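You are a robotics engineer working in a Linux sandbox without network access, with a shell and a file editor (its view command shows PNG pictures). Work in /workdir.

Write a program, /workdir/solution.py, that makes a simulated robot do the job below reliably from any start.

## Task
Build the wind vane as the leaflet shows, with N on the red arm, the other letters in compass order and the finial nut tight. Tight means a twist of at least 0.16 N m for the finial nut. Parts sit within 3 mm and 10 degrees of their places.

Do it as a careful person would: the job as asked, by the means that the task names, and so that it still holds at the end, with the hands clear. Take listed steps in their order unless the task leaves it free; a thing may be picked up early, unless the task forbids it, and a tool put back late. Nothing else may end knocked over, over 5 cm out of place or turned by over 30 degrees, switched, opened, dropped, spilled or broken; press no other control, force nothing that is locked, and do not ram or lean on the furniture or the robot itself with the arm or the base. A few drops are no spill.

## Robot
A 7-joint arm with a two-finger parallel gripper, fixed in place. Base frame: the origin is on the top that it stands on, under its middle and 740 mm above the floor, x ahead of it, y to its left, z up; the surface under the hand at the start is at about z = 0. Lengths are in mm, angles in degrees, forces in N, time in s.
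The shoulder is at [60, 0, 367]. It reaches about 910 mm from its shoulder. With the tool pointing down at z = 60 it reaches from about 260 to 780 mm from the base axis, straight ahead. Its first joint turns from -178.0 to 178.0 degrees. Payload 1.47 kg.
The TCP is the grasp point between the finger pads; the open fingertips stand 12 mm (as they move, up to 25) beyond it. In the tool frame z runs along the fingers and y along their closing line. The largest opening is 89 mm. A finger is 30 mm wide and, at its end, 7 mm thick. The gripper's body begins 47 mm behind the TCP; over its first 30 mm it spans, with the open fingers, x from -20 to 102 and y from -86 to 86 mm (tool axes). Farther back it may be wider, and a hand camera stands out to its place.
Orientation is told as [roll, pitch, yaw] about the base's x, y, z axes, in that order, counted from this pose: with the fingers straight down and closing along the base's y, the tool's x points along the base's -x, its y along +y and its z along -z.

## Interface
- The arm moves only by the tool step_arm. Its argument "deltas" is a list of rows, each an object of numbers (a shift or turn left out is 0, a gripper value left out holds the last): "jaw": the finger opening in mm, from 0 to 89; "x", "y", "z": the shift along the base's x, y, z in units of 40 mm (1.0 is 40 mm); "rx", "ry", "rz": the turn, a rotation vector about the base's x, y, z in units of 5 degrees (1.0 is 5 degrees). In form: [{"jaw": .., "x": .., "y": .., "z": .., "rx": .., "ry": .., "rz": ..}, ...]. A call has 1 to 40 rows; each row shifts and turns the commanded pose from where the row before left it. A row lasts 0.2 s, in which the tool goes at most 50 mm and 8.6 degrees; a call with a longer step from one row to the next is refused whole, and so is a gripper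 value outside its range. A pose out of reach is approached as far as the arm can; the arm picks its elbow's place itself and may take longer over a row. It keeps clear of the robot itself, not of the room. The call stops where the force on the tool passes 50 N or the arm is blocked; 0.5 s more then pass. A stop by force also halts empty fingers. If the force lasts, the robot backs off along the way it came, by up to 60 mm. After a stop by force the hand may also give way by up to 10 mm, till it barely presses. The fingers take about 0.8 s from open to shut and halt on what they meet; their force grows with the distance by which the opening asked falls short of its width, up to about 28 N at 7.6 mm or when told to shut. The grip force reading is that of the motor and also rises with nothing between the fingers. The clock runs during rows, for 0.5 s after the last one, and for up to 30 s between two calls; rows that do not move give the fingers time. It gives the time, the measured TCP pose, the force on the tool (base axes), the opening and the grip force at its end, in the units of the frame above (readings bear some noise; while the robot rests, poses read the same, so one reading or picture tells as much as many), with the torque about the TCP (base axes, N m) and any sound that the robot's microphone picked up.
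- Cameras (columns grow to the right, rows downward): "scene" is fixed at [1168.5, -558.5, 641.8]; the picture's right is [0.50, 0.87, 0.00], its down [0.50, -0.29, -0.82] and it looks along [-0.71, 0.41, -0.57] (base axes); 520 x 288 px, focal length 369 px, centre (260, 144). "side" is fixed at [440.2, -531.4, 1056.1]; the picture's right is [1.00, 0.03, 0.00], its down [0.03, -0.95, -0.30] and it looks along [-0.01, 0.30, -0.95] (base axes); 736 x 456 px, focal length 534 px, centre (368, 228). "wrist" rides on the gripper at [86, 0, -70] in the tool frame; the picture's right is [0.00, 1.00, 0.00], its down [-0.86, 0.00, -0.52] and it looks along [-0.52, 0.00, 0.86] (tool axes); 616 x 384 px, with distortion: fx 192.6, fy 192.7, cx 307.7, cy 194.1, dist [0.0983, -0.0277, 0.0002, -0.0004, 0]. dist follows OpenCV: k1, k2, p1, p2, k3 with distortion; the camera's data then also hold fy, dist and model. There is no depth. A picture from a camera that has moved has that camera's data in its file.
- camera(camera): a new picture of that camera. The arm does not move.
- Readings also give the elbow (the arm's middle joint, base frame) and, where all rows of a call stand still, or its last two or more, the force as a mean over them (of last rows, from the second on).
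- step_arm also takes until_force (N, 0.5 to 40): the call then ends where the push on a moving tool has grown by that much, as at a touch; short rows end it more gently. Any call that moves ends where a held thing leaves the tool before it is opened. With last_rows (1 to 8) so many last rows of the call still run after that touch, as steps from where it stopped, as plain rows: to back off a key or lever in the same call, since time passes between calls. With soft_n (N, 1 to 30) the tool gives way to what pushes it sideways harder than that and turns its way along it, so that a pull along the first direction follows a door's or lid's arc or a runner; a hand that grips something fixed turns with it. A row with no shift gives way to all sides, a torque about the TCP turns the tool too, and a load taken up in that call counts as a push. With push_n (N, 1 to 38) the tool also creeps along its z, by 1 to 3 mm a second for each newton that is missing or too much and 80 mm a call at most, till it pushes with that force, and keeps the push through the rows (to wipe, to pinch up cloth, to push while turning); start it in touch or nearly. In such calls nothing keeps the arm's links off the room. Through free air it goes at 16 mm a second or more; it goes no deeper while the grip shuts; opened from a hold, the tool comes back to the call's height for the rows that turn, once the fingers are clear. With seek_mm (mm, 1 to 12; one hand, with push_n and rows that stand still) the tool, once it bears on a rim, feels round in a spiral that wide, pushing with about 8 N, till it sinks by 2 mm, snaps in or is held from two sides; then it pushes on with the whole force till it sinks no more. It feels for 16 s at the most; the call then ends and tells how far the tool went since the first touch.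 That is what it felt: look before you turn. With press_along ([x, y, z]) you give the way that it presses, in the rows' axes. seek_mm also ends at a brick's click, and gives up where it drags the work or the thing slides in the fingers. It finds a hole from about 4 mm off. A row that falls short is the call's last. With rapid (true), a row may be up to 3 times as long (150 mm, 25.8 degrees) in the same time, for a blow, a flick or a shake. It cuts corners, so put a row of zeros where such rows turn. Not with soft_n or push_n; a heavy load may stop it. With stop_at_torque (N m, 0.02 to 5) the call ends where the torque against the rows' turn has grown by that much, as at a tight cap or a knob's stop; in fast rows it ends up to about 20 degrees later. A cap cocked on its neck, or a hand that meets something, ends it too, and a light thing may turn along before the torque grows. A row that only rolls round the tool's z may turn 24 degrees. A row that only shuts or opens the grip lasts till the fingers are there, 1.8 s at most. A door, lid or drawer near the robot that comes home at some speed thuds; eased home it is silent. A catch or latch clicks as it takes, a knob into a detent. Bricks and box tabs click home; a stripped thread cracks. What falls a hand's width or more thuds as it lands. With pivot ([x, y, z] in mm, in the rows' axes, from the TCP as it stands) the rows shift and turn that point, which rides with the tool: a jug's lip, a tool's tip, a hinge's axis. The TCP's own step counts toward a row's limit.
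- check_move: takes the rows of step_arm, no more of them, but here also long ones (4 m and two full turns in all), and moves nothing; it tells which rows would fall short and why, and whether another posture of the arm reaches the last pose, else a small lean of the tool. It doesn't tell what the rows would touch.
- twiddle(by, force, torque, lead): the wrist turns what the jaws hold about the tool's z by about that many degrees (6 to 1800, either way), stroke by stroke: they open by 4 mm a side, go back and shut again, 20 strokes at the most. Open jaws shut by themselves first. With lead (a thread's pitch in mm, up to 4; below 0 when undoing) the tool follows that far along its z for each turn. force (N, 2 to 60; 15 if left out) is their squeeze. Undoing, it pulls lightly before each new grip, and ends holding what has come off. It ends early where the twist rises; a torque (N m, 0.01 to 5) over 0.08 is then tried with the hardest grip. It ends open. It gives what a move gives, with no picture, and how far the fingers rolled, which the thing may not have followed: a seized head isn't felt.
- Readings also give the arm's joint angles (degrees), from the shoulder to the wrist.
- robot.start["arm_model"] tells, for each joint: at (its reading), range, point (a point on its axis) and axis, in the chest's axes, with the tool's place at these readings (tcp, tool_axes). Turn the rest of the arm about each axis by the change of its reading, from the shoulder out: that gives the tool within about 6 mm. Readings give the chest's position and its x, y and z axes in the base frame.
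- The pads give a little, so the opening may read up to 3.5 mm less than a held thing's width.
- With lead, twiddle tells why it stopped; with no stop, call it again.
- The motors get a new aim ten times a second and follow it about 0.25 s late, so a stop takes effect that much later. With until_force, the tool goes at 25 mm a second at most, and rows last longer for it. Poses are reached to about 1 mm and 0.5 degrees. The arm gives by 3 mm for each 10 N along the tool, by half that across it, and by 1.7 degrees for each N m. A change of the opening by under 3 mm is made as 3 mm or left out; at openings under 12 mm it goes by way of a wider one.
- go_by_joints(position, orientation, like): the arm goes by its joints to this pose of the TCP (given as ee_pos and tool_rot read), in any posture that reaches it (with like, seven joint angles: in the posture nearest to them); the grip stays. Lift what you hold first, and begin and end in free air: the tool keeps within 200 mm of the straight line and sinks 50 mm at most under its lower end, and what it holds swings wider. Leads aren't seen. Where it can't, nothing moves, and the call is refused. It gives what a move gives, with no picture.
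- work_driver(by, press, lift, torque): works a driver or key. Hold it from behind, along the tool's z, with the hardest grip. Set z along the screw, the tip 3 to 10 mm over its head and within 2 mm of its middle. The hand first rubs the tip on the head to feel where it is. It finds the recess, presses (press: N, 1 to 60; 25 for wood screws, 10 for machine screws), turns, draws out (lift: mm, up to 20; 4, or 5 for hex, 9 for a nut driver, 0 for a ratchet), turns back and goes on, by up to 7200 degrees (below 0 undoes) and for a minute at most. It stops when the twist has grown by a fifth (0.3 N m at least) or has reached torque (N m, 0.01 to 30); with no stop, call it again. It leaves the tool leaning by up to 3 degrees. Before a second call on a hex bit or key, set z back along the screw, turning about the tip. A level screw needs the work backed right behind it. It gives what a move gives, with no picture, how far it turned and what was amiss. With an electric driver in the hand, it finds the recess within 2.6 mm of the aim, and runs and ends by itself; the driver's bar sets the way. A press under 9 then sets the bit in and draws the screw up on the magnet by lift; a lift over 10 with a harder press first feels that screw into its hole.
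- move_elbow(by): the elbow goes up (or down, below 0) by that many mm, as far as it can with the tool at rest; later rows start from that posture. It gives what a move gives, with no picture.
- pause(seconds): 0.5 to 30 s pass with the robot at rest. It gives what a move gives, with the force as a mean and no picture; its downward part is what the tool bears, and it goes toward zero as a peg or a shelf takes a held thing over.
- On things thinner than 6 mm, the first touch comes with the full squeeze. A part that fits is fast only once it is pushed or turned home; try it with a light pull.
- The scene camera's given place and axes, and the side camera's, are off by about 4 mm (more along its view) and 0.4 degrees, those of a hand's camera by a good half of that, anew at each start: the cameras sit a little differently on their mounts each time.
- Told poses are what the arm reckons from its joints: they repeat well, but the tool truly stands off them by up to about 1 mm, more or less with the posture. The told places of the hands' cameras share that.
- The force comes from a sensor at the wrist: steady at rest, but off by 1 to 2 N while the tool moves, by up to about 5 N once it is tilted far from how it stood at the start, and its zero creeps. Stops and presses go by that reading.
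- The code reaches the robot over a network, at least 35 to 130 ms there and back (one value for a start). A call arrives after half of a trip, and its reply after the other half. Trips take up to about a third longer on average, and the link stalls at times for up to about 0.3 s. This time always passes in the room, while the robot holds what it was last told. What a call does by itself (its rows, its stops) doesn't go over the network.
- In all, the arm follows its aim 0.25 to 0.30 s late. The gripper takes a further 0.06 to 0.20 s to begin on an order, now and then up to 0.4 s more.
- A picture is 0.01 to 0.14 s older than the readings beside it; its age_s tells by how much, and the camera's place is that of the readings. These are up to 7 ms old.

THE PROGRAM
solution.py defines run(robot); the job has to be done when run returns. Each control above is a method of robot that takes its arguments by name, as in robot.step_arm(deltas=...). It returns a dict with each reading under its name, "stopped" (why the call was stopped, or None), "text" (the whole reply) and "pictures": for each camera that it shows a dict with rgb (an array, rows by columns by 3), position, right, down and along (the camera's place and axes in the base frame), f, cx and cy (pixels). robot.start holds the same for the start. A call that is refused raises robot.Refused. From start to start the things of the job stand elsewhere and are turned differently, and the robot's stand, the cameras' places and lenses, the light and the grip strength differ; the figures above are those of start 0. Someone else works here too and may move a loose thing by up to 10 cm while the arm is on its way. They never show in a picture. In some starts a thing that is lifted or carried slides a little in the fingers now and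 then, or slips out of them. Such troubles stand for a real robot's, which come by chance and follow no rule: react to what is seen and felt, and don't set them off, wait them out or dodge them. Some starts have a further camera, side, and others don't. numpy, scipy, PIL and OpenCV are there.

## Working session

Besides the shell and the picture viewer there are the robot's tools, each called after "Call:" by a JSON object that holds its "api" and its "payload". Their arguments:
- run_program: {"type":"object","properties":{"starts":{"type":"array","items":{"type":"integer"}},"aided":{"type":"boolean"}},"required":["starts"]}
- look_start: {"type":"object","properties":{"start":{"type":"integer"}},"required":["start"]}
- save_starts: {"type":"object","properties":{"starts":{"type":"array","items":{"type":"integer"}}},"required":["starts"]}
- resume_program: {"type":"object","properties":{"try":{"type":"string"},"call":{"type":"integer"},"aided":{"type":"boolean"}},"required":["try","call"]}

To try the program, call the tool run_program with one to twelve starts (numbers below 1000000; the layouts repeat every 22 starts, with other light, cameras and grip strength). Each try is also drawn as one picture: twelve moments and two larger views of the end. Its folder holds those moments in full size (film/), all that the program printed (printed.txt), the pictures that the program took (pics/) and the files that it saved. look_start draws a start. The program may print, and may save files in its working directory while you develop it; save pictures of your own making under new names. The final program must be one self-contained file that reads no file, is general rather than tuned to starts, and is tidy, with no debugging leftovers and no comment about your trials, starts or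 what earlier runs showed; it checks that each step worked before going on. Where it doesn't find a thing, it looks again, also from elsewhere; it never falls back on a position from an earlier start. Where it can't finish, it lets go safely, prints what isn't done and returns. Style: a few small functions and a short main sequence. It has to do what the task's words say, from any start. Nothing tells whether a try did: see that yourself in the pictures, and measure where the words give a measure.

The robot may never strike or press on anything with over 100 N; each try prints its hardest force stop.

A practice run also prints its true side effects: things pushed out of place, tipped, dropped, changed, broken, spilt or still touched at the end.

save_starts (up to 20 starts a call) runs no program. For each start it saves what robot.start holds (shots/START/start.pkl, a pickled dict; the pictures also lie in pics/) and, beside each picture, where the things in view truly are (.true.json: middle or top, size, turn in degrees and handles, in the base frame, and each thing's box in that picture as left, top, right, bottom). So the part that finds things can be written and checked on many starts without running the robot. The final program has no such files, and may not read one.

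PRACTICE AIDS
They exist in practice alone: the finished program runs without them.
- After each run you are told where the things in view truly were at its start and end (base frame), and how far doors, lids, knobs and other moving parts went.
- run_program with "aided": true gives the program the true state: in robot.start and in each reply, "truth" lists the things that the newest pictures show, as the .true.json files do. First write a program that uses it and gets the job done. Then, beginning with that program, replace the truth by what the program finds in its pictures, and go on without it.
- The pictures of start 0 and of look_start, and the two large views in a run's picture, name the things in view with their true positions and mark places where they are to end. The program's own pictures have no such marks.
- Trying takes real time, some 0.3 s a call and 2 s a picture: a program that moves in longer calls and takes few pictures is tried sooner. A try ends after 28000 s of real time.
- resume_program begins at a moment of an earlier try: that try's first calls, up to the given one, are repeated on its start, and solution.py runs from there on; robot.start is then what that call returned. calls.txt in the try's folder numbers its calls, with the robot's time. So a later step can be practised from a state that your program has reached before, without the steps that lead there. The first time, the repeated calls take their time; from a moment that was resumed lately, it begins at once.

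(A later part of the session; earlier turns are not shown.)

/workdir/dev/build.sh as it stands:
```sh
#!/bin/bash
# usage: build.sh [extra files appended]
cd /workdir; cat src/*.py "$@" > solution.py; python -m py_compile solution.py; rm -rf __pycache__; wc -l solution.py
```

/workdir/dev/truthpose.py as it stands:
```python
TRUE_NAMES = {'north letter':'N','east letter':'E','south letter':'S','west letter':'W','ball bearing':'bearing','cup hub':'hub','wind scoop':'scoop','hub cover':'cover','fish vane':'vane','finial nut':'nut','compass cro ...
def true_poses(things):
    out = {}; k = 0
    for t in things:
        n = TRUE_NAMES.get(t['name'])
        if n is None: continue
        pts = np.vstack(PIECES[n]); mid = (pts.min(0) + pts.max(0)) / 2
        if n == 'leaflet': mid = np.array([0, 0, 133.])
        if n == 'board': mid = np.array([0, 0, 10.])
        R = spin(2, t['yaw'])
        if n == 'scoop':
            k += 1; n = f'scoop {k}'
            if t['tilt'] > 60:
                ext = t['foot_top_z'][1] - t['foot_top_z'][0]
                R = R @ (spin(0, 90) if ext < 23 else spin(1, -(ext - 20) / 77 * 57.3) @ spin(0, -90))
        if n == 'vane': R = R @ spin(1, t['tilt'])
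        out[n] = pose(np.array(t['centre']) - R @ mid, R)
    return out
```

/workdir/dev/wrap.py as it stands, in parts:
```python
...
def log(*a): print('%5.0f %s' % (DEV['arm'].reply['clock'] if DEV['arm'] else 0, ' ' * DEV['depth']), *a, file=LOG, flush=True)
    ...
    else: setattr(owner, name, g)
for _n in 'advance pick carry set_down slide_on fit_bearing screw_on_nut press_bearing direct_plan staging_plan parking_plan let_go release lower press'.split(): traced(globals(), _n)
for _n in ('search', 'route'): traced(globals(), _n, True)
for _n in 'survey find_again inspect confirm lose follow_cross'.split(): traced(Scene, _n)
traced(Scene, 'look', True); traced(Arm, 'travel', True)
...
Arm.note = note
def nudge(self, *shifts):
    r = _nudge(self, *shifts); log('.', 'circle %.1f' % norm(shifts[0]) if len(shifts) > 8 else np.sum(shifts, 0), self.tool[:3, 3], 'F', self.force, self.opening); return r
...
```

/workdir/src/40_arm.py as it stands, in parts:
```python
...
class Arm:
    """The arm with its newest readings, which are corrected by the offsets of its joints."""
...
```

```bash
cd /workdir && cat src/50_fit.py src/55_search.py
```

```text
# ---------------------------------------------------------------- fitting models to pictures

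Match = namedtuple('Match', 'points pull miss weight support')
# offsets: of the joints' readings; error: in how the camera sits; clarity: how plainly its pictures show edges.
Calibration = namedtuple('Calibration', 'offsets error clarity', defaults=(np.zeros(7), pose(), 1))


def hand_pieces(opening):
    side, end = opening / 2, tip(opening)
    finger = [box((-17, 17), (side, side + 8), (end - 45, end + 1)), box((-13, 13), (side + 2, side + 15), (end - 45, end - 9)),
              np.vstack([box((-20, 20), (side + 2, side + 20), [end - 26]), box((-20, 20), (8, 0.7 * side + 62), [-60])])]
    return [*finger, *[piece * (1, -1, 1) for piece in finger], box((-40, 40), (-60, 60), (-160, -45))]


@cache
def faces(part, opening=0):
    """The planes of each piece of a model."""
    return [np.unique(ConvexHull(piece).equations.round(4), axis=0)
            for piece in (hand_pieces(opening) if part == 'hand' else PIECES[part])]


@cache
def edges(part):
    """Short stretches of a model's edges: middle, span and the normals of the faces on both sides."""
    spacing, rows = max(1.5, np.median(np.ptp(np.vstack(PIECES[part]), axis=0)) / 50), []
    for piece in PIECES[part]:
        hull = ConvexHull(piece)
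        for i, k in product(range(len(hull.simplices)), range(3)):
            normals = hull.equations[[i, hull.neighbors[i, k]], :3]
            if i < hull.neighbors[i, k] and normals[0] @ normals[1] < 0.9999:
                a, b = piece[np.delete(hull.simplices[i], k)]
                count = int(norm(b - a) / spacing) + 1
                rows += [(a + (t + 0.5) / count * (b - a), (b - a) / count, *normals) for t in range(count)]
    rows = np.array(rows)
    for planes, (out, back) in product(faces(part), ((2, 3), (3, 2))):
        beside = rows[:, 0] + 0.5 * rows[:, out] - 0.15 * rows[:, back]
        rows = rows[(beside @ planes[:, :3].T + planes[:, 3]).max(1) > 0]
    return rows


def covered(points, eye, T, pieces):
    """Which points a thing at pose T hides from the eye."""
    hidden, ends = np.zeros(len(points), bool), apply(inverse(T), np.vstack([points, eye]))
    for planes in pieces:
        heights = ends @ planes[:, :3].T + planes[:, 3] + 0.3
        near, far = heights[:-1], heights[-1]
        t = near / (near - far + 1e-9)
        enter = np.where(near > 0, np.where(far > 0, 2, t), 0).max(1)
        hidden |= enter < np.where((near <= 0) & (far > 0), t, 1).min(1)
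    return hidden


def camera_pose(picture):
    return pose(picture['position'], np.column_stack([picture[axis] for axis in ('right', 'down', 'along')]))


class View:
    """A picture of the hand camera, freed of its distortion."""
    ZOOM = 1.5

    def __init__(self, picture, readings, calibration):
        K = np.array([[picture['f'], 0, picture['cx'] - 0.5], [0, picture['fy'], picture['cy'] - 0.5], [0, 0, 1]])
        self.size = np.multiply(picture['rgb'].shape[1::-1], self.ZOOM).astype(int)
        self.focal, self.centre = self.ZOOM * picture['f'], self.ZOOM * K[:2, 2]
        lens = np.column_stack([self.focal * X, self.focal * Y, (*self.centre, 1)])
        maps = cv2.initUndistortRectifyMap(K, np.array(picture['dist']), None, lens, self.size, cv2.CV_32FC1)
        self.rgb = cv2.remap(picture['rgb'], *maps, cv2.INTER_CUBIC, borderMode=cv2.BORDER_REPLICATE)
        self.valid = cv2.erode(cv2.remap(np.ones(picture['rgb'].shape[:2], np.uint8), *maps, cv2.INTER_NEAREST),
                               np.ones((7, 7)), borderValue=0)
        self.joints, self.opening, self.masks = np.array(readings['joint angles']), readings['gripper_width'], {}
        self.told = told_pose(readings), camera_pose(picture)
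        self.correct(calibration)

    def correct(self, calibration):
        self.tool, self.camera = warp(self.joints, calibration.offsets) @ self.told @ [pose(), calibration.error]
        self.clarity = calibration.clarity

    @cached_property
    def slopes(self):
        return [cv2.Scharr(self.rgb, cv2.CV_16S, *way) for way in ((1, 0), (0, 1))]

    @cached_property
    def tints(self):
        """Hue, strength, lightness and redness of the pixels; the teal of the bench sets the white balance."""
        logs = np.log(np.float32(self.rgb) + 8)
        some = logs[::4, ::4][self.valid[::4, ::4] > 0]
        teal = (some[:, 1:] - some[:, :1]).min(1) > 0.1
        red, green, blue = cv2.split(logs - np.median(some[teal] if teal.any() else some, 0))
        redness = red - green - 0.42
        strength, hue = cv2.cartToPolar(redness, green - blue - 0.05, angleInDegrees=True)
        return np.dstack([(hue + 90) % 360 - 90, strength, green, redness])

    @cached_property
    def bench(self):
        """The pixels within the outline of the bench top."""
        teal = cv2.morphologyEx(self.coloured(['teal']) * self.valid, cv2.MORPH_OPEN, np.ones((5, 5)))
        blobs = [blob for blob in cv2.findContours(teal, cv2.RETR_EXTERNAL, cv2.CHAIN_APPROX_SIMPLE)[0]
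                 if cv2.contourArea(blob) > 2000]
        return cv2.fillConvexPoly(teal, cv2.convexHull(np.vstack(blobs)), 1) > 0 if blobs else teal > 0

    def coloured(self, colours):
        for colour in set(colours) - set(self.masks):
            self.masks[colour] = cv2.inRange(self.tints, *zip(*TINTS[colour])) > 0
        return np.any([self.masks[colour] for colour in colours], 0)

    def project(self, points):
        local = apply(inverse(self.camera), points)
        return self.focal * local[..., :2] / np.maximum(local[..., 2:], 1) + self.centre

    def sees(self, points, things):
        """Which points are in the picture and not hidden."""
        seen, eye = sample(self.valid, self.project(points)[None])[0] > 0, self.camera[:3, 3]
        seen[seen] = ~covered(points[seen], eye, self.tool, faces('hand', round(self.opening)))
        for name, T in things.items():
            middle, radius = bounds(name)
            rays, line = points[seen] - eye, apply(T, middle[None])[0] - eye
            near = np.flatnonzero(seen)[norm(np.cross(unit(rays), line), axis=1) < radius]
            if len(near):
                seen[near] = ~covered(points[near], eye, T, faces(kind(name)))
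        return seen

    def outline(self, name, T, things):
        """The stretches of a thing's edges that show in the picture."""
        rows = edges(kind(name))
        facing = np.einsum('nk,njk->nj', unit(apply(inverse(T), self.camera[None, :3, 3]) - rows[:, 0]), rows[:, 2:])
        rim = (facing[:, 0] > 0) != (facing[:, 1] > 0)
        crease = (facing.min(1) > 0.1) & ((rows[:, 2] * rows[:, 3]).sum(1) < 0.8)
        rows = rows[rim | crease]
        return rows[self.sees(apply(T, rows[:, 0]), {**things, name: T})]

    def match(self, rows, T, reach):
        """Looks across each stretch, within reach (pixels), for the edge in the picture."""
        points = apply(T, rows[:, 0])
        at = self.project(points)
        span = self.project(apply(T, rows[:, 0] + rows[:, 1])) - at
        along, steps = unit(span), np.arange(-int(2 * reach) - 2, int(2 * reach) + 3)
        across = along[:, ::-1] * (1, -1)
        slope = np.stack([sample(image, at[:, None] + steps[:, None] * across[:, None]) for image in self.slopes], -1) / 32
        height, slant = [norm(np.einsum('nsck,nk->nsc', slope, way), axis=2) for way in (across, along)]
        before, peak, after = height[:, :-2], height[:, 1:-1], height[:, 2:]
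        miss = steps[1:-1] + 0.5 * (after - before) / np.maximum(2 * peak - before - after, 1e-6)
        clear = np.maximum(peak - slant[:, 1:-1], 0) * (peak >= np.maximum(before, after))
        worth = clear / (clear + 6) * np.exp(-0.5 * np.minimum(miss / reach, 9) ** 2)
        best = np.arange(len(rows)), worth.argmax(1)
        local = apply(inverse(self.camera), points)
        pull = np.column_stack([across, -(across * local[:, :2]).sum(1) / local[:, 2]]) * self.focal / local[:, 2:]
        return Match(points, pull @ self.camera[:3, :3].T, miss[best].clip(-50, 50), worth[best], norm(span, axis=1))


def sample(image, at):
    return cv2.remap(image, np.float32(at), None, cv2.INTER_LINEAR) if at.size else np.zeros(at.shape[:2] + image.shape[2:])


@cache
def bounds(name):
    """Middle and radius of a ball round a thing."""
    corners = np.vstack(PIECES[kind(name)])
    middle = (corners.min(0) + corners.max(0)) / 2
    return middle, norm(corners - middle, axis=1).max()


def middle_of(name, T):
    return apply(T, bounds(name)[0][None])[0]


def levers(points, pull, about):
    """How a shift (mm) and a turn (degrees) about a point move the edges across the picture."""
    return np.hstack([pull, np.radians(np.cross(points - about, pull))])


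def twisted(T, twist, about):
    return pose(about + twist[:3], turn_matrix(twist[3:])) @ shifted(T, -about)


def fit(views, name, T, things, doubt, reach, axes=np.eye(3)):
    """Fits a thing's edges to the pictures. doubt: how far shift and turn may be off, for each of the axes.

    Returns the pose and the share of its outline that the pictures bear out."""
    start, about, twist = T, middle_of(name, T), np.zeros(6)
    scale = np.kron(np.eye(2), axes) / doubt
    stiffness = scale @ scale.T
    for turn, width in enumerate(np.geomspace(reach, 1.1, 9)):
        if turn % 3 == 0:
            outlines = [view.outline(name, T, things) for view in views]
        found = Match(*map(np.concatenate, zip(*[view.match(rows, T, width) for view, rows in zip(views, outlines)])))
        J, weight = levers(found.points, found.pull, middle_of(name, T)), found.weight * found.support / (4 * width ** 2)
        twist += np.linalg.solve(J.T * weight @ J + stiffness, J.T * weight @ found.miss - stiffness @ twist)
        T = twisted(start, twist, about)
    return T, found.weight @ found.support / (found.support.sum() + 20) / views[0].clarity


def calibrate(views, name, T, things):
    """Calibrates arm and camera by pictures of one upright thing. Returns its pose and the calibration."""
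    start, about, twist = T, middle_of(name, T), np.zeros(19)
    stiffness = np.diag(np.power([10, 10, 0.3, 0.05, 0.05, 5, 3, 3, 6, 0.4, 0.4, 0.4, *[0.2] * 7], -2.))
    for width in np.geomspace(9, 1.1, 18):
        normal, pull = stiffness.copy(), -stiffness @ twist
        for view in views:
            found = view.match(view.outline(name, T, things), T, width)
            camera, *joints = [-levers(found.points, found.pull, A[:3, 3]) @ np.kron(np.eye(2), A[:3, :3])
                               for A in (view.camera, *frames(view.joints))]
            J = np.column_stack([levers(found.points, found.pull, middle_of(name, T)), camera,
                                 *[joint[:, 5 - i % 2] for i, joint in enumerate(joints)]])
            weight = found.weight * found.support / (4 * width ** 2)
            normal, pull = normal + J.T * weight @ J, pull + J.T * weight @ found.miss
        twist += np.linalg.solve(normal, pull)
        T, calibration = twisted(start, twist[:6], about), Calibration(twist[12:], pose(twist[6:9], turn_matrix(twist[9:12])))
        for view in views:
            view.correct(calibration)
    return T, calibration._replace(clarity=min(fit(views, name, T, things, [0.1] * 6, 1.2)[1] / 0.6, 1.1))


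# ---------------------------------------------------------------- finding things by colour and shape

Guess = namedtuple('Guess', 'score name pose')

# Limits of hue (degrees), strength, lightness and redness (logs of ratios).
ANY = (-999, 999)
TINTS = {
    'teal': ((135, 225), (0.25, 9), (-1.2, 9), ANY),
    'red': ((-15, 32), (0.5, 9), ANY, ANY),
    'orange': ((28, 76), ANY, (-9, 0.3), (0.48, 9)),
    'copper': ((28, 86), (0.25, 9), (-9, 0.3), (0.12, 9)),
    'gold': ((70, 105), (0.5, 9), ANY, (-9, 0.48)),
    'wood': ((42, 95), (0.2, 1.5), (-1.2, 9), (-9, 0.48)),
    'white': (ANY, (0, 0.25), (-0.55, 9), ANY),
    'paper': (ANY, (0, 0.25), (0.1, 9), ANY),
    'grey': (ANY, (0, 0.2), (-1.3, 0.4), ANY),
    'black': (ANY, (0, 0.5), (-9, -0.5), (-0.42, 9)),
    'seal': ((-25, 42), (0.13, 1.3), (-1.1, 0.6), ANY)}
COLOURS = {
    **dict.fromkeys('ESW', ['white']), **dict.fromkeys(('board', 'rest'), ['wood']),
    'N': ['red'], 'bearing': ['seal'], 'hub': ['grey'], 'scoop': ['orange'], 'cover': ['black'],
    'vane': ['copper'], 'nut': ['gold'], 'cross': ['black', 'grey', 'red'], 'leaflet': ['paper']}
# Turns that leave a thing's silhouette much the same.
TWINS = {**dict.fromkeys(('N', 'E', 'S', 'board', 'rest'), yawed([180])), 'hub': yawed(range(15, 120, 15)),
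         'scoop': pose(7 * Z, turn_matrix(np.outer(range(45, 360, 45), unit(np.array([52, 0, 12]))))) @ pose(-7 * Z)}
UPRIGHT, TUMBLED = (5, 5, 0.2, 0.1, 0.1, 10), (5, 5, 5, 10, 10, 10)


def grown(mask):
    return cv2.dilate(np.uint8(mask), np.ones((5, 5))) > 0


def silhouette(view, pieces, T):
    mask = np.zeros_like(view.valid)
    for piece in pieces:
        points = apply(T, np.linspace(piece[:, None], piece, 12).reshape(-1, 3) if len(piece) == 8 else piece)
        points = points[(points - view.camera[:3, 3]) @ view.camera[:3, 2] > 10]
        if len(points):
            cv2.fillConvexPoly(mask, cv2.convexHull(view.project(points).clip(-9999, 9999).astype(np.int32)), 1)
    return grown(mask)


def evidence(view, colours, things):
    """Per pixel: how much it speaks for a further thing of these colours, and whether it tells anything."""
    sought = grown(view.coloured(colours)) & ~view.coloured(['teal'])
    telling = (view.valid > 0) & ~silhouette(view, hand_pieces(view.opening), view.tool)
    if colours != ['paper']:
        telling &= view.bench | ~sought
    for name, T in things.items():
        if name in ('easel', 'stand'):
            telling &= ~silhouette(view, PIECES[name], T)
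        elif kind(name) != 'walls':
            telling &= ~(silhouette(view, PIECES[kind(name)], T) & grown(view.coloured(COLOURS[kind(name)])) & sought)
    return cv2.GaussianBlur(np.float32(np.dstack([np.where(sought, 1, -1) * telling, telling])), (0, 0), 1.2)


def votes(views, maps, points):
    """The mean vote for each row of points; near views count most, and blind ones a little."""
    vote = weight = 0
    for view, image in zip(views, maps):
        nearness = 1 / ((points[:, :1] - view.camera[:3, 3]) ** 2).sum((1, 2))
        ayes, telling = sample(image, view.project(points)).mean(1).T
        vote, weight = vote + nearness * ayes, weight + nearness * (telling + 0.8 / len(views))
    return vote / weight * (1 + 0.8 / len(views))


@cache
def marks(part):
    """Points spread over a thing that show its colour."""
    points = lathe((8.2, 10), (8.2, 0), sides=50) if part == 'bearing' else surface(part)
    chosen, far = [], np.full(len(points), np.inf)
    for _ in range(70):
        chosen.append(points[far.argmax()])
        far = np.minimum(far, norm(points - chosen[-1], axis=1))
    return np.array(chosen)


def likeness(views, maps, part, poses):
    """How well the silhouette of a thing lies on its colour, from -1 to 1."""
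    points = apply(poses, marks(part))
    return votes(views, maps, points) - 0.03 * np.maximum(-1 - points[..., 2].min(1), 0)


@cache
def rests(part):
    """Poses in which a part can lie on the bench."""
    planes, middle = ConvexHull(np.vstack(PIECES[part])).equations, surface(part).mean(0)
    feet = middle - planes[:, :3] * (planes @ (*middle, 1))[:, None]
    stable = planes[(feet @ planes[:, :3].T + planes[:, 3]).max(1) < 0.3]
    lying = pose(-stable[:, 3:] * Z, np.array([Rotation.align_vectors([-Z], [down])[0].as_matrix() for down in stable[:, :3]]))
    leaning = pose(9 * Z, spin(0, RANDOM.uniform(0, 360, len(lying)))) @ pose(-7 * Z)
    return np.vstack([lying, leaning]) if part == 'scoop' else lying


def climb(views, maps, part, spots, yaws, tumbled):
    """Tries many poses at some spots and improves the best of them at random."""
    count, (middle, radius) = 6000 if tumbled else 1500, bounds(part)
    poses = yawed(RANDOM.choice(yaws, count)) @ (RANDOM.choice(rests(part), count) if tumbled else pose())
    shifts = RANDOM.choice(spots, count) - apply(poses, RANDOM.choice(marks(part), (count, 1)))[:, 0]
    shifts[:, 2] = RANDOM.choice([0, 0, 12], count) * (part in SITES)
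    poses = shifted(poses, shifts)
    scores = likeness(views, maps, part, poses)
    spread = np.multiply((1, 1, 0.5 * tumbled, tumbled, 0.7 * tumbled, 2), np.repeat((2 + radius / 12, 7), 3))
    for keep, scale in zip(np.geomspace(count / 50, 8, 11).astype(int), np.geomspace(1.3, 0.1, 11)):
        poses, twists = poses[np.argsort(-scores)[:keep]], RANDOM.normal(0, scale, (keep, 20, 6)) * spread
        twists[:, 0], about = 0, apply(poses, middle[None])
        turns = turn_matrix(twists[..., 3:].reshape(-1, 3)).reshape(keep, 20, 3, 3)
        tried = pose(about + twists[..., :3], turns) @ shifted(poses[:, None], -about)
        scores = likeness(views, maps, part, tried.reshape(-1, 4, 4)).reshape(keep, 20)
        poses, scores = tried[np.arange(keep), scores.argmax(1)], scores.max(1)
    kept = []
    for T in poses[np.argsort(-scores)]:
        if all(np.greater(gap(T, other), (8, 25)).any() for other in kept):
            kept.append(T)
    return kept[:3]


def judged(views, maps, name, T, things, tumbled):
    """Fits a rough pose to the edges and scores it; lying poses start a little behind."""
    if name == 'bearing' and T[2, 2] < 0:
        T = T @ pose(10 * Z, DOWN)
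    T, share = fit(views, name, T, things, TUMBLED if tumbled else UPRIGHT, 4 + bounds(name)[1] / 30)
    return Guess(share + 0.4 * likeness(views, maps, kind(name), T[None])[0] - 0.06 * tumbled, name, T)


def guess(views, maps, names, things, spots, yaws):
    """Guesses at what lies at some spots: upright at first, then in any pose."""
    guesses = []
    for tumbled in [True] if kind(names[0]) == 'scoop' else [False, True] if kind(names[0]) in SITES else [False]:
        if max([found.score for found in guesses], default=0) < 0.8:
            for name in names:
                poses = climb(views, maps, kind(name), spots, yaws, tumbled)
                poses += [poses[0] @ turn for turn in TWINS.get(kind(name), ())]
                guesses += [judged(views, maps, name, T, things, tumbled) for T in poses]
    return guesses


def search(views, names, things, area, tries, yaws=range(360)):
    """Guesses, the best first, at the likeliest places of an area, for things of one colour."""
    maps = [evidence(view, COLOURS[kind(names[0])], things) for view in views]
    radius, heights = bounds(names[0])[1], (60, 130, 200) if names == ['leaflet'] else (8, 20)
    hot = np.max([[votes(views, maps, row[:, None] + height * Z) for row in area] for height in heights], 0).clip(0, 1) ** 2
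    guesses = []
    for _ in range(tries):
        heat = cv2.GaussianBlur(hot, (0, 0), radius / 4 / norm(area[0, 1] - area[0, 0]))
        seed = area.reshape(-1, 3)[heat.argmax()]
        spots = area[(hot > 0.1) & (norm(area - seed, axis=2) < radius)]
        if not len(spots):
            break
        blur = [norm(view.camera[:3, 3] - seed) / (sample(image, view.project(seed[None, None]))[0, 0, 1] + 0.3 * view.sees(seed[None], {})[0] + 0.01)
                for view, image in zip(views, maps)]
        guesses += guess(*[[items[i] for i in np.argsort(blur)[:4]] for items in (views, maps)], names, things, spots, yaws)
        hot[norm(area - seed, axis=2) < 0.7 * radius] = 0
    return sorted(guesses, key=lambda found: -found.score)


def patch(T, xs, ys, spacing=4):
    """A grid of points on the bench."""
    x, y = np.meshgrid(np.arange(*xs, spacing), np.arange(*ys, spacing))
    return apply(T, np.dstack([x, y, 0 * x])) * (1, 1, 0)


LOOKALIKES = [[['board'], ['rest']], [['N'], ['vane'], ['nut'], ['scoop 1', 'scoop 2', 'scoop 3']],
              [['E', 'S', 'W'], ['hub'], ['cover']], [['bearing']]]


def discover(views, wanted, things, area, spare=1, least=0.45):
    """Searches an area for some things, those of strong colours first; returns the poses of those found."""
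    found = {}
    for group in LOOKALIKES:
        guesses, known = [], {**things, **found}
        group = [[name for name in names if name in wanted] for names in group]
        for names in filter(None, group):
            guesses += search(views, sorted(set(map(kind, names))), known, area, sum(map(len, group)) + spare)
        for score, part, T in sorted(guesses, key=lambda guess: -guess.score):
            names = [name for name in wanted if kind(name) == part and name not in found]
            if names and score > least and not any(overlap(part, T, *other) for other in found.items()):
                found[names[0]] = T
    return found


def overlap(name, T, other, U):
    """Whether two things would take up the same room."""
    inside = [(apply(inverse(U) @ T, surface(name)) @ planes[:, :3].T + planes[:, 3]).max(1) < 1 for planes in faces(kind(other))]
    return np.any(inside, 0).mean() > (0.25 if kind(other) not in SITES else 0.08)
```

```bash
cd /workdir && cat src/60_scene.py
```

```text
# ---------------------------------------------------------------- keeping track of the bench

ABOVE_ALL, ABOVE_PARTS, ABOVE_BENCH = 285, 110, 50
SHIFTED, NEARLY = (3, 3, 0.7, 0.1, 0.1, 2), (1.5, 1.5, 0.7, 1, 1, 3)
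MOVABLE, BORNE_OUT = ('board', 'rest', *STEPS), 0.4


class Scene:
    """Where the things are, as the hand camera has seen them."""

    def __init__(self, arm):
        self.arm, self.things, self.seated, self.last_seen = arm, {'stand': pose()}, [], {}
        self.mount = inverse(arm.tool) @ camera_pose(arm.reply['pictures']['wrist'])
        self.calibration, self.surveyed = Calibration(), False

    def put(self, name, T):
        """Notes where a thing is; what is seated on it goes along."""
        for other in self.seated:
            if carrier(other) == name:
                self.put(other, T @ inverse(self.things[name]) @ self.things[other])
        self.things[name] = T
        self.last_seen.pop(name, None)

    def lose(self, name, near):
        self.things.pop(name, None)
        self.last_seen[name] = near * (1, 1, 0)
        if name in self.seated:
            self.seated.remove(name)

    def loose(self):
        return [name for name in STEPS if name not in self.seated]

    def missing(self):
        return [name for name in MOVABLE if name not in self.things]

    def picture(self):
        return View(self.arm.robot.camera(camera='wrist')['pictures']['wrist'], self.arm.reply, self.calibration)

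    def look(self, targets, ways, distance, floor):
        """Pictures of some targets, each from its way, as far as the arm can get there."""
        space, views = Space(self.things), []
        for target, way in zip(*np.broadcast_arrays(targets, ways)):
            for tool in viewpoints(space, self.arm, self.mount, target, way, distance, floor)[:3]:
                with suppress(Trouble):
                    self.arm.travel(space, hand_balls(round(self.arm.opening)), tool, floor=floor)
                    views.append(self.picture())
                    break
        if not views:
            raise Trouble('the camera cannot get there')
        return views

    def look_round(self, target, distance, sides=(-100, 0, 100), floor=ABOVE_BENCH):
        return self.look(target, spin(2, heading(-target) + np.array(sides)) @ (0.8 * X + Z), distance, floor)

    def look_over_bench(self):
        spots = [(x, y, 0) for y in (130, -120) for x in np.sign(y) * np.array([330, 110, -110, -330])]
        ways = [Z - 0.25 * np.sign(y) * Y for _, y, _ in spots]
        cross = self.things['cross']
        return self.look(apply(cross, np.array(spots)), ways @ cross[:3, :3].T, 250, ABOVE_PARTS)

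    def refit(self, views, name, doubt, reach=4):
        """Fits a thing to new pictures, and tells whether they bear it out."""
        T, share = fit(views, name, self.things[name], without(self.things, name), doubt, reach)
        if share > BORNE_OUT:
            self.put(name, T)
        return share > BORNE_OUT

    def find_cross(self):
        """Looks down from high up, ever wider, till the cross is seen. Its red arm gives its y axis."""
        views = []
        for sides in ((-50, 0, 50), (25, -25), (-95, 95)):
            ways = spin(2, sides) @ X
            views += self.look(SHOULDER * X + 380 * ways, Z - 0.15 * ways, 400, ABOVE_ALL)
            found = search(views, ['cross'], {'stand': pose()}, patch(pose(), (0, 800), (-600, 600), 6), 5)
            if found and found[0].score > (0.62 if len(views) < 6 else 0.5):
                turned = found[0].pose @ yawed([0, 90, 180, 270])
                arms = apply(turned, box((-9, 0, 9), range(50, 120, 5), [ARM_TOP]))
                self.put('cross', turned[votes(views, [evidence(view, ['red'], {}) for view in views], arms).argmax()])
                return views
        raise Trouble('the cross is not to be seen')

    def survey(self):
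        """Finds the cross, the leaflet and the parts, and learns how the camera sits on the hand."""
        self.arm.move(shifted(self.arm.tool, max(ABOVE_ALL + 60 - self.arm.tool[2, 3], 0) * Z))
        self.arm.jaws(0)
        self.things.update({f'walls {turn}': yawed(turn) @ pose(450 * X) for turn in (-45, 0, 45)})
        views = self.find_cross()
        cross = self.things['cross']
        self.things = {'stand': pose(), 'cross': cross, 'walls': cross}
        views += self.look(apply(cross, box((-120, 120), [300], [80])), cross[:3, :3] @ (Z - 0.6 * Y), 380, ABOVE_ALL)
        for found in search(views, ['leaflet'], self.things, patch(cross, (-400, 400), (150, 480), 8), 1,
                            heading(cross[:3, 0]) + np.arange(-45, 45))[:1]:
            self.put('easel', found.pose)
        views += self.look_over_bench()
        views += self.look_round(cross[:3, 3] + 40 * Z, 220, (-135, -45, 45, 135), ABOVE_PARTS)
        self.things['cross'], self.calibration = calibrate(views, 'cross', cross, self.things)
        self.arm.offsets = self.calibration.offsets
        self.arm.rest()
        for view in views:
            view.correct(self.calibration)
        self.things.update(discover(views, self.missing(), self.things, patch(cross, *BENCH)))
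        self.surveyed = True

    def bare(self, views, name):
        """In what share of a thing's place the pictures show the bare bench."""
        points, bare = apply(self.things[name], marks(kind(name))), []
        for view in views:
            mask = view.coloured(['teal', 'wood']) & ~grown(view.coloured(COLOURS[kind(name)]))
            bare += list(sample(np.float32(mask), view.project(points[view.sees(points, self.things)])[None])[0])
        return np.mean(bare) if len(bare) > 25 else 0

    def forget_moved(self, views):
        for name in MOVABLE:
            if name in self.things and self.bare(views, name) > 0.6:
                self.lose(name, middle_of(name, self.things[name]))

    def find_on_cross(self, name):
        """Looks whether a part has got onto its seat, or hangs on the mast above it."""
        top = entry(name) if name in HEIGHTS else 0
        heights = {0, *range(top, 0 if name == 'bearing' else max(top - 20, 0), -4)}
        places = [shifted(seat, height * Z) for height in heights for seat in seats(self.things, name)[:3]]
        views = self.review(middle_of(name, shifted(places[0], top / 2 * Z)))
        maps = [evidence(view, COLOURS[kind(name)], self.things) for view in views]
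        found = max((judged(views, maps, name, T, self.things, True) for T in places), key=lambda found: found.score)
        if found.score > 0.6:
            self.put(name, found.pose)
        return name in self.things

    def find_again(self, name):
        """Searches for a thing round the place where it was last, and then all over the bench."""
        if name in self.last_seen:
            near = self.last_seen.pop(name)
            views = self.look_round(near, 260, floor=ABOVE_PARTS)
            self.forget_moved(views)
            self.things.update(discover(views, self.missing(), self.things, patch(pose(near), *[(-220, 220)] * 2), 1, 0.6))
        if name not in self.things:
            views = self.look_over_bench()
            self.forget_moved(views)
            self.things.update(discover(views, self.missing(), self.things, patch(self.things['cross'], *BENCH), 3))
        return name in self.things

    def best_guess(self, views, name):
        """What lies about where a loose part was, and just how."""
        T, radius, others = self.things[name], bounds(name)[1] + 10, without(self.things, name)
        kin = {kind(other) for other in self.loose() if COLOURS[kind(other)] == COLOURS[kind(name)]}
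        maps = [evidence(view, COLOURS[kind(name)], others) for view in views]
        guesses = search(views, sorted(kin), others, patch(pose(middle_of(name, T)), *[(-radius, radius)] * 2, 3), 1)
        return max(*guesses, *[judged(views, maps, kind(name), T, others, tumbled) for tumbled in (False, True)],
                   key=lambda found: found.score)

    def inspect(self, name):
        """Looks closely at a loose part, to learn just how it lies and whether its neighbours have moved."""
        middle = middle_of(name, self.things[name])
        views = self.look_round(middle, 150 + bounds(name)[1] / 3)
        score, part, T = self.best_guess(views, name)
        if score < 0.5:
            self.lose(name, middle)
            raise Trouble('it is not where it was')
        if part != kind(name):
            self.things.update({name: self.things[part]} if part in self.things else {}, **{part: T})
            raise Trouble(f'that was {part}')
        self.put(name, T)
        self.forget_moved(views)
        for other in self.neighbours(name, 70):
            if overlap(name, T, other, self.things[other]):
                self.lose(other, middle)
            elif not self.refit(views, other, NEARLY):
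                score, part, U = self.best_guess(views, other)
                if score > 0.6 and part == kind(other):
                    self.put(other, U)
        for other in set(self.last_seen) & set(self.missing()):
            self.find_again(other)

    def neighbours(self, name, within, T=None):
        """The loose parts near a part, or near a pose T of it, the nearest first."""
        gaps = {other: distance(self.things[name] if T is None else T, name, self.things[other], other)
                for other in self.loose() if other != name and other in self.things}
        return [other for other in sorted(gaps, key=gaps.get) if gaps[other] < within]

    def follow_cross(self):
        """Searches for the cross round the place where it stood."""
        cross = self.things['cross']
        views = self.look_round(cross[:3, 3], 330, floor=2 * ABOVE_PARTS)
        found = search(views, ['cross'], without(self.things, 'cross', *self.seated),
                       patch(cross, (-220, 220), (-220, 220), 6), 2, heading(cross[:3, 0]) + np.arange(-40, 40))
        if found and found[0].score > 0.5:
            self.put('cross', found[0].pose)

    def follow_spin(self, views, name, riders):
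        """Finds how far a part has turned on the mast, by its edges and by the colour of the riders that turn with it."""
        T, others = self.things[name], without(self.things, name, *riders)
        maps = [evidence(view, COLOURS[kind(riders[0])], others) for view in views if riders]

        def colour(turned):
            return sum((likeness(views, maps, kind(rider), turned @ inverse(T) @ self.things[rider]) for rider in riders),
                       np.zeros(len(turned)))

        turned = T @ yawed(np.arange(-60, 60, 1.5) * (1 if name == 'hub' else 3))
        fits = [fit(views, name, U, without(self.things, name), (0.5, 0.5, 0.5, 0.3, 0.3, 4), 5)
                for U in (turned[colour(turned).argmax()], *turned[::8])]
        self.put(name, max(fits, key=lambda found: found[1] + 0.3 * colour(found[0][None])[0])[0])

    def review(self, target, sides=(-55, 55)):
        """Looks at what is built so far, which may have shifted or turned. Returns the pictures."""
        views = self.look_round(target, 170, sides)
        if not self.refit(views, 'cross', SHIFTED, 6):
            self.follow_cross()
        if 'hub' in self.seated:
            self.follow_spin(views, 'hub', [name for name in self.seated if carrier(name) == 'hub'])
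        if 'vane' in self.seated:
            self.follow_spin(views, 'vane', ['vane'])
        self.forget_moved(views)
        return views

    def confirm(self, name, seat):
        """Looks whether a part has come to sit on its seat; from other sides too, if that is not plain."""
        self.things[name] = seat
        self.seated.append(name)
        for sides in ((-55, 55), (-125, 0, 125)):
            views = self.review(middle_of(name, seat), sides)
            if name in self.seated and self.refit(views, name, (2, 2, 3, 3, 3, 5), 5) and sits(self.things, name):
                return
        self.lose(name, seat[:3, 3])
        raise Trouble('it does not sit on its seat')
```

```bash
cd /workdir && cat src/70_steps.py src/90_run.py
```

```text
# ---------------------------------------------------------------- handling the parts

TOUCH = 1.6


def grip(scene, name, hold):
    """Shuts the jaws on a part. Returns the hold as it has turned out, and the poses that lift the part."""
    arm, lying = scene.arm, on_top(name, scene.things[name])
    path = pick_path(Space(without(scene.things, name)), name, hold, lying)
    arm.jaws(hold.opening)
    arm.travel(Space(scene.things), hand_balls(hold.opening), *path)
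    if not scene.refit([scene.picture()], name, NEARLY):
        raise Trouble('it is not where it was')
    above, tool, *lift = scene.things[name] @ inverse(lying) @ path
    if arm.move(backed(tool, 25), 10, until_force=6) or arm.move(tool, 5, until_force=6):
        arm.move(above)
        raise Trouble('the hand met something')
    arm.jaws(0)
    if not arm.holds(hold):
        arm.jaws(hold.opening)
        arm.move(above)
        raise Trouble('the jaws missed it')
    return hold._replace(tool=hold.tool @ pose((inverse(tool) @ arm.tool)[:3, 3] * (1, 0, 1))), lift


def pick(scene, name, hold):
    """Takes a part up, and returns the hold as it has turned out."""
    hold, lift = grip(scene, name, hold)
    del scene.things[name]
    for goal in lift:
        scene.arm.move(goal, 8, until_force=12)
    return hold


def carry(scene, name, plan, above):
    """Brings the held part to the loft above its place, which it first meets at that height."""
    arm, tool = scene.arm, plan.place @ plan.hold.tool
    loads = [load_balls(name, inverse(tool) @ shifted(plan.place, -sag * Z)) for sag in (0, SAG)]
    if not arm.empty():
        arm.travel(Space(scene.things), np.vstack([hand_balls(plan.hold.width), *loads]), *place_path(tool, above + LOFT))
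    if arm.empty():
        raise Trouble('it slipped out')


def seen_in_hand(scene, view, name, hold):
    """The pose of the held part in the tool's frame: as it was gripped, unless it has plainly slid down or swung."""
    tool, across = scene.arm.tool, scene.arm.tool[:3, 1]
    gripped, down = tool @ inverse(hold.tool), unit(across * across[2] - Z)
    sight = middle_of(name, gripped) - view.camera[:3, 3]
    maps = [evidence(view, COLOURS[kind(name)], scene.things)]

    def fitted(T, third, doubt, handicap):
        aside = unit(np.cross(across, third))
        T, share = fit([view], name, T, scene.things, doubt, 5, np.column_stack([aside, across, np.cross(aside, across)]))
        return Guess(share + 0.4 * likeness([view], maps, kind(name), T[None])[0] - handicap, name, T)

    guesses = [fitted(gripped, sight, (1.5, 0.5, 0.15, 1, 3, 1), 0)]
    for sag in range(3, SAG + 8, 3):
        guesses.append(fitted(shifted(gripped, sag * down), down, (0.3, 0.5, 3, 1, 0.7, 1), 0.05))
    for sag, swing in product((0, 5, 10), (12, -12, 25, -25)):
        swung = shifted(tool, sag * down) @ pose(18 * Z, spin(1, swing)) @ pose(-18 * Z) @ inverse(hold.tool)
        guesses.append(fitted(swung, sight, (2, 0.5, 0.7, 1, 4, 1), 0.12))
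    return inverse(tool) @ max(guesses, key=lambda found: found.score).pose


def lower(arm, goal, zero, rims, slack):
    """Feels the tool down to a goal, slowly at the rims (heights above it), and circles where the part catches.

    Tells whether the part got there but for the slack, or else out of the fingers."""
    circles = 2 * len(rims)
    for _ in range(80):
        miss, force = (goal - arm.tool)[:3, 3], arm.force - zero
        left, caught = -miss[2], force[2] > TOUCH
        if left < (slack if caught else 0.3) or arm.empty():
            return True
        if not caught:
            step = np.clip(min(left - rim - 2.5 for rim in (*rims, 0) if left > rim - 4), 0.9, 8)
            aside = 0.7 * miss[:2] if left > max(rims) + 0.5 else 0.15 * force[:2]
            arm.nudge(*[np.r_[aside, -step] / 2] * 2)
        elif circles:
            arm.circle(1.7 - 0.6 * (circles % 2 == 0))
            circles -= 1
        else:
            break
    return False


def press(arm, goal, zero, most, steer=0.5):
    """Pushes the tool down to a goal with at most that force, giving way sideways."""
    step = 0.8
    for _ in range(80):
        miss, force = (goal - arm.tool)[:3, 3], arm.force - zero
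        if miss[2] > -0.2 or force[2] > most:
            break
        arm.nudge(*[np.r_[0.15 * force[:2] + steer * miss[:2], -step] / 2] * 2)
        left = (arm.tool - goal)[2, 3]
        step = np.clip(min(1.5 * (-miss[2] - left), left - 3), 0.9, 4)


def release(scene, name, hold, T):
    scene.arm.jaws(hold.opening)
    scene.things[name] = T
    scene.arm.move(backed(scene.arm.tool, HOVER), 10, until_force=8)


def set_down(scene, name, plan):
    """Lays the held part on the bench."""
    arm = scene.arm
    carry(scene, name, plan, 0)
    held = seen_in_hand(scene, scene.picture(), name, plan.hold)
    tool = plan.place @ plan.hold.tool
    sag = apply(plan.place, surface(name))[:, 2].min() - apply(tool @ held, surface(name))[:, 2].min()
    lower(arm, shifted(tool, sag * Z), arm.rest(), [0], CLEAR)
    release(scene, name, plan.hold, arm.tool @ held)


def line_up(scene, name, plan, above):
    """Brings the held part just above its place, by one picture of both. Returns the place and the tool's pose there."""
    on_carrier = inverse(scene.things[carrier(name)]) @ plan.place
    carry(scene, name, plan, above)
    view = scene.picture()
    held = seen_in_hand(scene, view, name, plan.hold)
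    scene.things[name] = scene.arm.tool @ held
    moved = not scene.refit([view], 'cross', SHIFTED) and scene.bare([view], 'cross') > 0.25
    if carrier(name) == 'hub':
        scene.refit([view], 'hub', (0.7, 0.7, 0.5, 0.3, 0.3, 5))
    del scene.things[name]
    place = scene.things[carrier(name)] @ on_carrier
    if moved:
        raise Trouble('the cross has moved')
    if not scene.arm.holds(plan.hold) or Space(scene.things).room(place @ inverse(held), hand_balls(plan.hold.width)) < -1:
        raise Trouble('it has slid too far in the hand')
    scene.arm.move(shifted(place @ inverse(held), (above + 5) * Z), 4, until_force=6)
    return place, place @ inverse(held)


def feel_on(scene, name, plan, rims, slack, beyond=0):
    """Lowers the held part to its place, which it returns. Where it stays on the rim, it is tried a little aside and looked at anew."""
    arm = scene.arm
    for turns in ((0, 1, 2), (0, 3, 4), (5, 6, 7)):
        place, goal = line_up(scene, name, plan, rims[0])
        plan, zero = plan._replace(place=place), arm.rest()
        for turn in turns:
            aside = 1.2 * np.sqrt(turn) * spin(2, 137.5 * turn) @ X
            if lower(arm, shifted(goal, aside - beyond * Z), zero, np.add(rims, beyond), slack + beyond):
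                return place
            arm.nudge(2 * Z, 2 * Z)
        arm.move(shifted(goal, (rims[0] + LOFT) * Z), 4)
    raise Trouble('it does not go on')


def slide_on(scene, name, plan):
    """Slides the held part onto its tab, its peg or the mast, and lets go."""
    above = entry(name)
    place = feel_on(scene, name, plan, [above, above - THREAD] if name in HEIGHTS else [above], 6)
    release(scene, name, plan.hold, place)
    scene.confirm(name, place)


def fork(mast, yaw, tilt, height):
    """The tool's pose with its fingers on both sides of the mast and their lowest corners at a height."""
    R = spin(2, yaw) @ DOWN @ spin(1, tilt)
    return pose((*mast[:2], height + 3.5) - R @ (-12.5 * np.sign(R[2, 0]) * (tilt != 0), 0, tip(FORK) - 3.5), R)


def fork_path(scene):
    """Tool poses for pushing the bearing down: flat as far as the mast's tip allows, and tilted for the rest."""
    space, mast, foot = Space(without(scene.things, 'bearing')), scene.things['cross'][:3, 3], MAST_FOOT + 10
    paths = [[fork(mast, yaw, *stage) for stage in ((0, MAST_TOP + 22), (0, foot + 24), (0, foot + 29),
                                                    (tilt, foot + 29), (tilt, foot - 2))]
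             for yaw in range(0, 360, 20) for tilt in (40, -40)]
    paths = [path for path in paths if space.room(np.array(path), hand_balls(FORK)).min() > 1]
    costs = [min(space.ways(*path)[1], default=np.inf) + 0.1 * gap(path[0], scene.arm.tool)[1] + pose_cost(path[-1], FORK)
             for path in paths]
    if min(costs, default=np.inf) == np.inf:
        raise Trouble('no room to press it down')
    return paths[np.argmin(costs)]


def press_bearing(scene):
    """Pushes the bearing down the mast with the fingertips."""
    arm, path = scene.arm, fork_path(scene)
    arm.jaws(FORK)
    arm.travel(Space(scene.things), hand_balls(FORK), *path)
    for start, goal in (path[:2], path[3:]):
        arm.move(start, 10)
        press(arm, goal, arm.rest(), 41)
        left = (arm.tool - goal)[2, 3]
        arm.nudge(*[3 * Z] * 5)
        if left > 5:
            break
    arm.jaws(30)
    arm.move(backed(arm.tool, HOVER), 10, until_force=8)
    scene.confirm('bearing', seats(scene.things, 'bearing')[0])


def fit_bearing(scene, name, plan):
    """Starts the tight bearing on the mast, and then presses it home."""
    arm = scene.arm
    place, goal = line_up(scene, name, plan, 3)
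    zero, goal = arm.rest(), shifted(goal, -2 * Z)
    for radius in (1, 1.7, 2.4):
        press(arm, goal, zero, 3.5, 0.5 * (radius == 1))
        arm.circle(radius)
    press(arm, shifted(goal, -3 * Z), zero, 14, 0)
    release(scene, name, plan.hold, place)
    press_bearing(scene)


def tighten_nut(scene, hold):
    """Turns the gripped nut tight. After each turn the pads are set so low that they cover it all the way down."""
    arm, seat = scene.arm, seats(scene.things, 'nut')[0]
    low = pose((*arm.tool[:2, 3], seat[2, 3] + 3 + tip(hold.width)), arm.tool[:3, :3])
    for _ in range(10):
        stop = arm.note(arm.robot.twiddle(by=360, force=15, torque=NUT_TORQUE, lead=NUT_LEAD)) or ''
        if 'torque asked for' in stop or arm.empty():
            break
        arm.move(low, 3, until_force=6)
    release(scene, 'nut', hold, seat)
    if 'torque asked for' not in stop:
        scene.lose('nut', seat[:3, 3])
        raise Trouble('it does not get tight')
    scene.confirm('nut', seat)


def screw_on_nut(scene, name, plan):
    """Sets the nut on the thread and turns it tight."""
    feel_on(scene, name, plan, [3], 1.2, beyond=2)
    if not scene.arm.holds(plan.hold):
        raise Trouble('it slipped out')
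    tighten_nut(scene, plan.hold)


# ---------------------------------------------------------------- the job

def let_go(scene, name, hold, lying):
    """Frees the hand of a part: on a clear spot of the bench, or else on whatever is under it."""
    arm = scene.arm
    for _ in range(2):
        with suppress(Trouble):
            arm.rest()
            if not arm.empty() and (plan := parking_plan(scene.things, name, hold, lying)):
                return set_down(scene, name, plan)
    if not arm.empty():
        arm.move(shifted(arm.tool, -arm.tool[2, 3] * Z), 4, until_force=4)
        release(scene, name, hold, arm.tool)
    scene.lose(name, arm.tool[:3, 3])


def handle(scene, name, plan, finish):
    """Picks a part and has finish bring it to its place. Where that fails, the hand is freed."""
    lying = scene.things[name]
    plan = plan._replace(hold=pick(scene, name, plan.hold))
    try:
        finish(scene, name, plan)
    except Trouble:
        if name not in (*scene.things, *scene.last_seen):
            let_go(scene, name, plan.hold, lying)
        scene.review(scene.things['cross'][:3, 3] + 60 * Z)
        raise


def advance(scene, name):
    """Seats a part, or else makes that easier: by clearing its seat, laying it anew or moving a neighbour."""
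    if not (name in scene.things or scene.find_on_cross(name) or scene.find_again(name)):
        raise Trouble('it is not to be seen')
    scene.inspect(name)
    if name != 'nut' and sits(scene.things, name):
        return scene.confirm(name, scene.things[name])
    if name == 'bearing' and on_mast(scene.things, name):
        return press_bearing(scene)
    blockers = scene.neighbours(name, 6, seats(scene.things, name)[0])
    if not blockers and (plan := direct_plan(scene.things, name)):
        if name == 'nut' and on_mast(scene.things, name):
            return tighten_nut(scene, grip(scene, name, plan.hold)[0])
        return handle(scene, name, plan, {'bearing': fit_bearing, 'nut': screw_on_nut}.get(name, slide_on))
    moves = [(other, None) for other in blockers] or [
        (name, direct_plan), (name, staging_plan), *[(other, None) for other in (*scene.neighbours(name, 60), name)]]
    for mover, onward in moves:
        if mover != name:
            scene.inspect(mover)
        if plan := staging_plan(scene.things, mover, onward):
            return handle(scene, mover, plan, set_down)
    raise Trouble('the hand cannot get at it')


def run(robot):
    scene, tries = Scene(Arm(robot)), Counter()
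    while scene.loose() and tries[name := scene.loose()[0]] < 10:
        tries[name] += 1
        try:
            if not scene.surveyed:
                scene.survey()
            advance(scene, name)
        except Trouble as trouble:
            print(f'{name}: {trouble}')
    print('Not done: ' + ', '.join(scene.loose()) if scene.loose() else 'The wind vane is built.')
```

```bash
cd /workdir && python - <<'E'
s=open('dev/wrap.py').read()
s=s.replace("'advance pick carry set_down slide_on fit_bearing screw_on_nut press_bearing direct_plan","'advance grip carry set_down slide_on fit_bearing screw_on_nut tighten_nut press_bearing direct_plan")
s=s.replace("'survey find_again inspect","'survey find_on_cross find_again inspect")
s=s.replace("def nudge(self, *shifts):","""_hop = Arm.hop
def hop(self, q):
    q0, t0 = self.joints, self.reply['clock']
    try: ok = _hop(self, q)
    except self.robot.Refused as e:
        log('HOP refused', str(e)[:60], q0, q); raise
    if not ok or self.reply['clock'] - t0 > 35: log('HOP', ok, '%.1fs' % (self.reply['clock'] - t0), q0, q, self.joints)
    return ok
Arm.hop = hop
def nudge(self, *shifts):""",1)
open('dev/wrap.py','w').write(s)
E
dev/build.sh dev/truthpose.py dev/wrap.py && cat dev/smoke.py | head -60 && (OMP_NUM_THREADS=1 timeout 550 python dev/smoke.py 2>&1 | tail -20)
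```

```text
1818 solution.py
# runs the start of solution.py against a kinematic stand-in that replays pictures; only catches plain errors
import pickle,sys,os; os.chdir('/tmp')
exec(open('/workdir/solution.py').read())
class Bot:
    class Refused(Exception): pass
    def __init__(s): s.start=pickle.load(open('/workdir/shots/0/start.pkl','rb')); s.r=dict(s.start,stopped=None); s.n=0; s.start['stopped']=None
    def step_arm(s,**k): return s.r
    def go_by_joints(s,position,orientation,like):
        s.n+=1
        if s.n>40: raise SystemExit('smoke ok')
        s.r=dict(s.r,ee_pos=position,tool_rot=orientation,**{'joint angles':like}); return s.r
    def camera(s,camera): return s.start
run(Bot())
smoke ok
```

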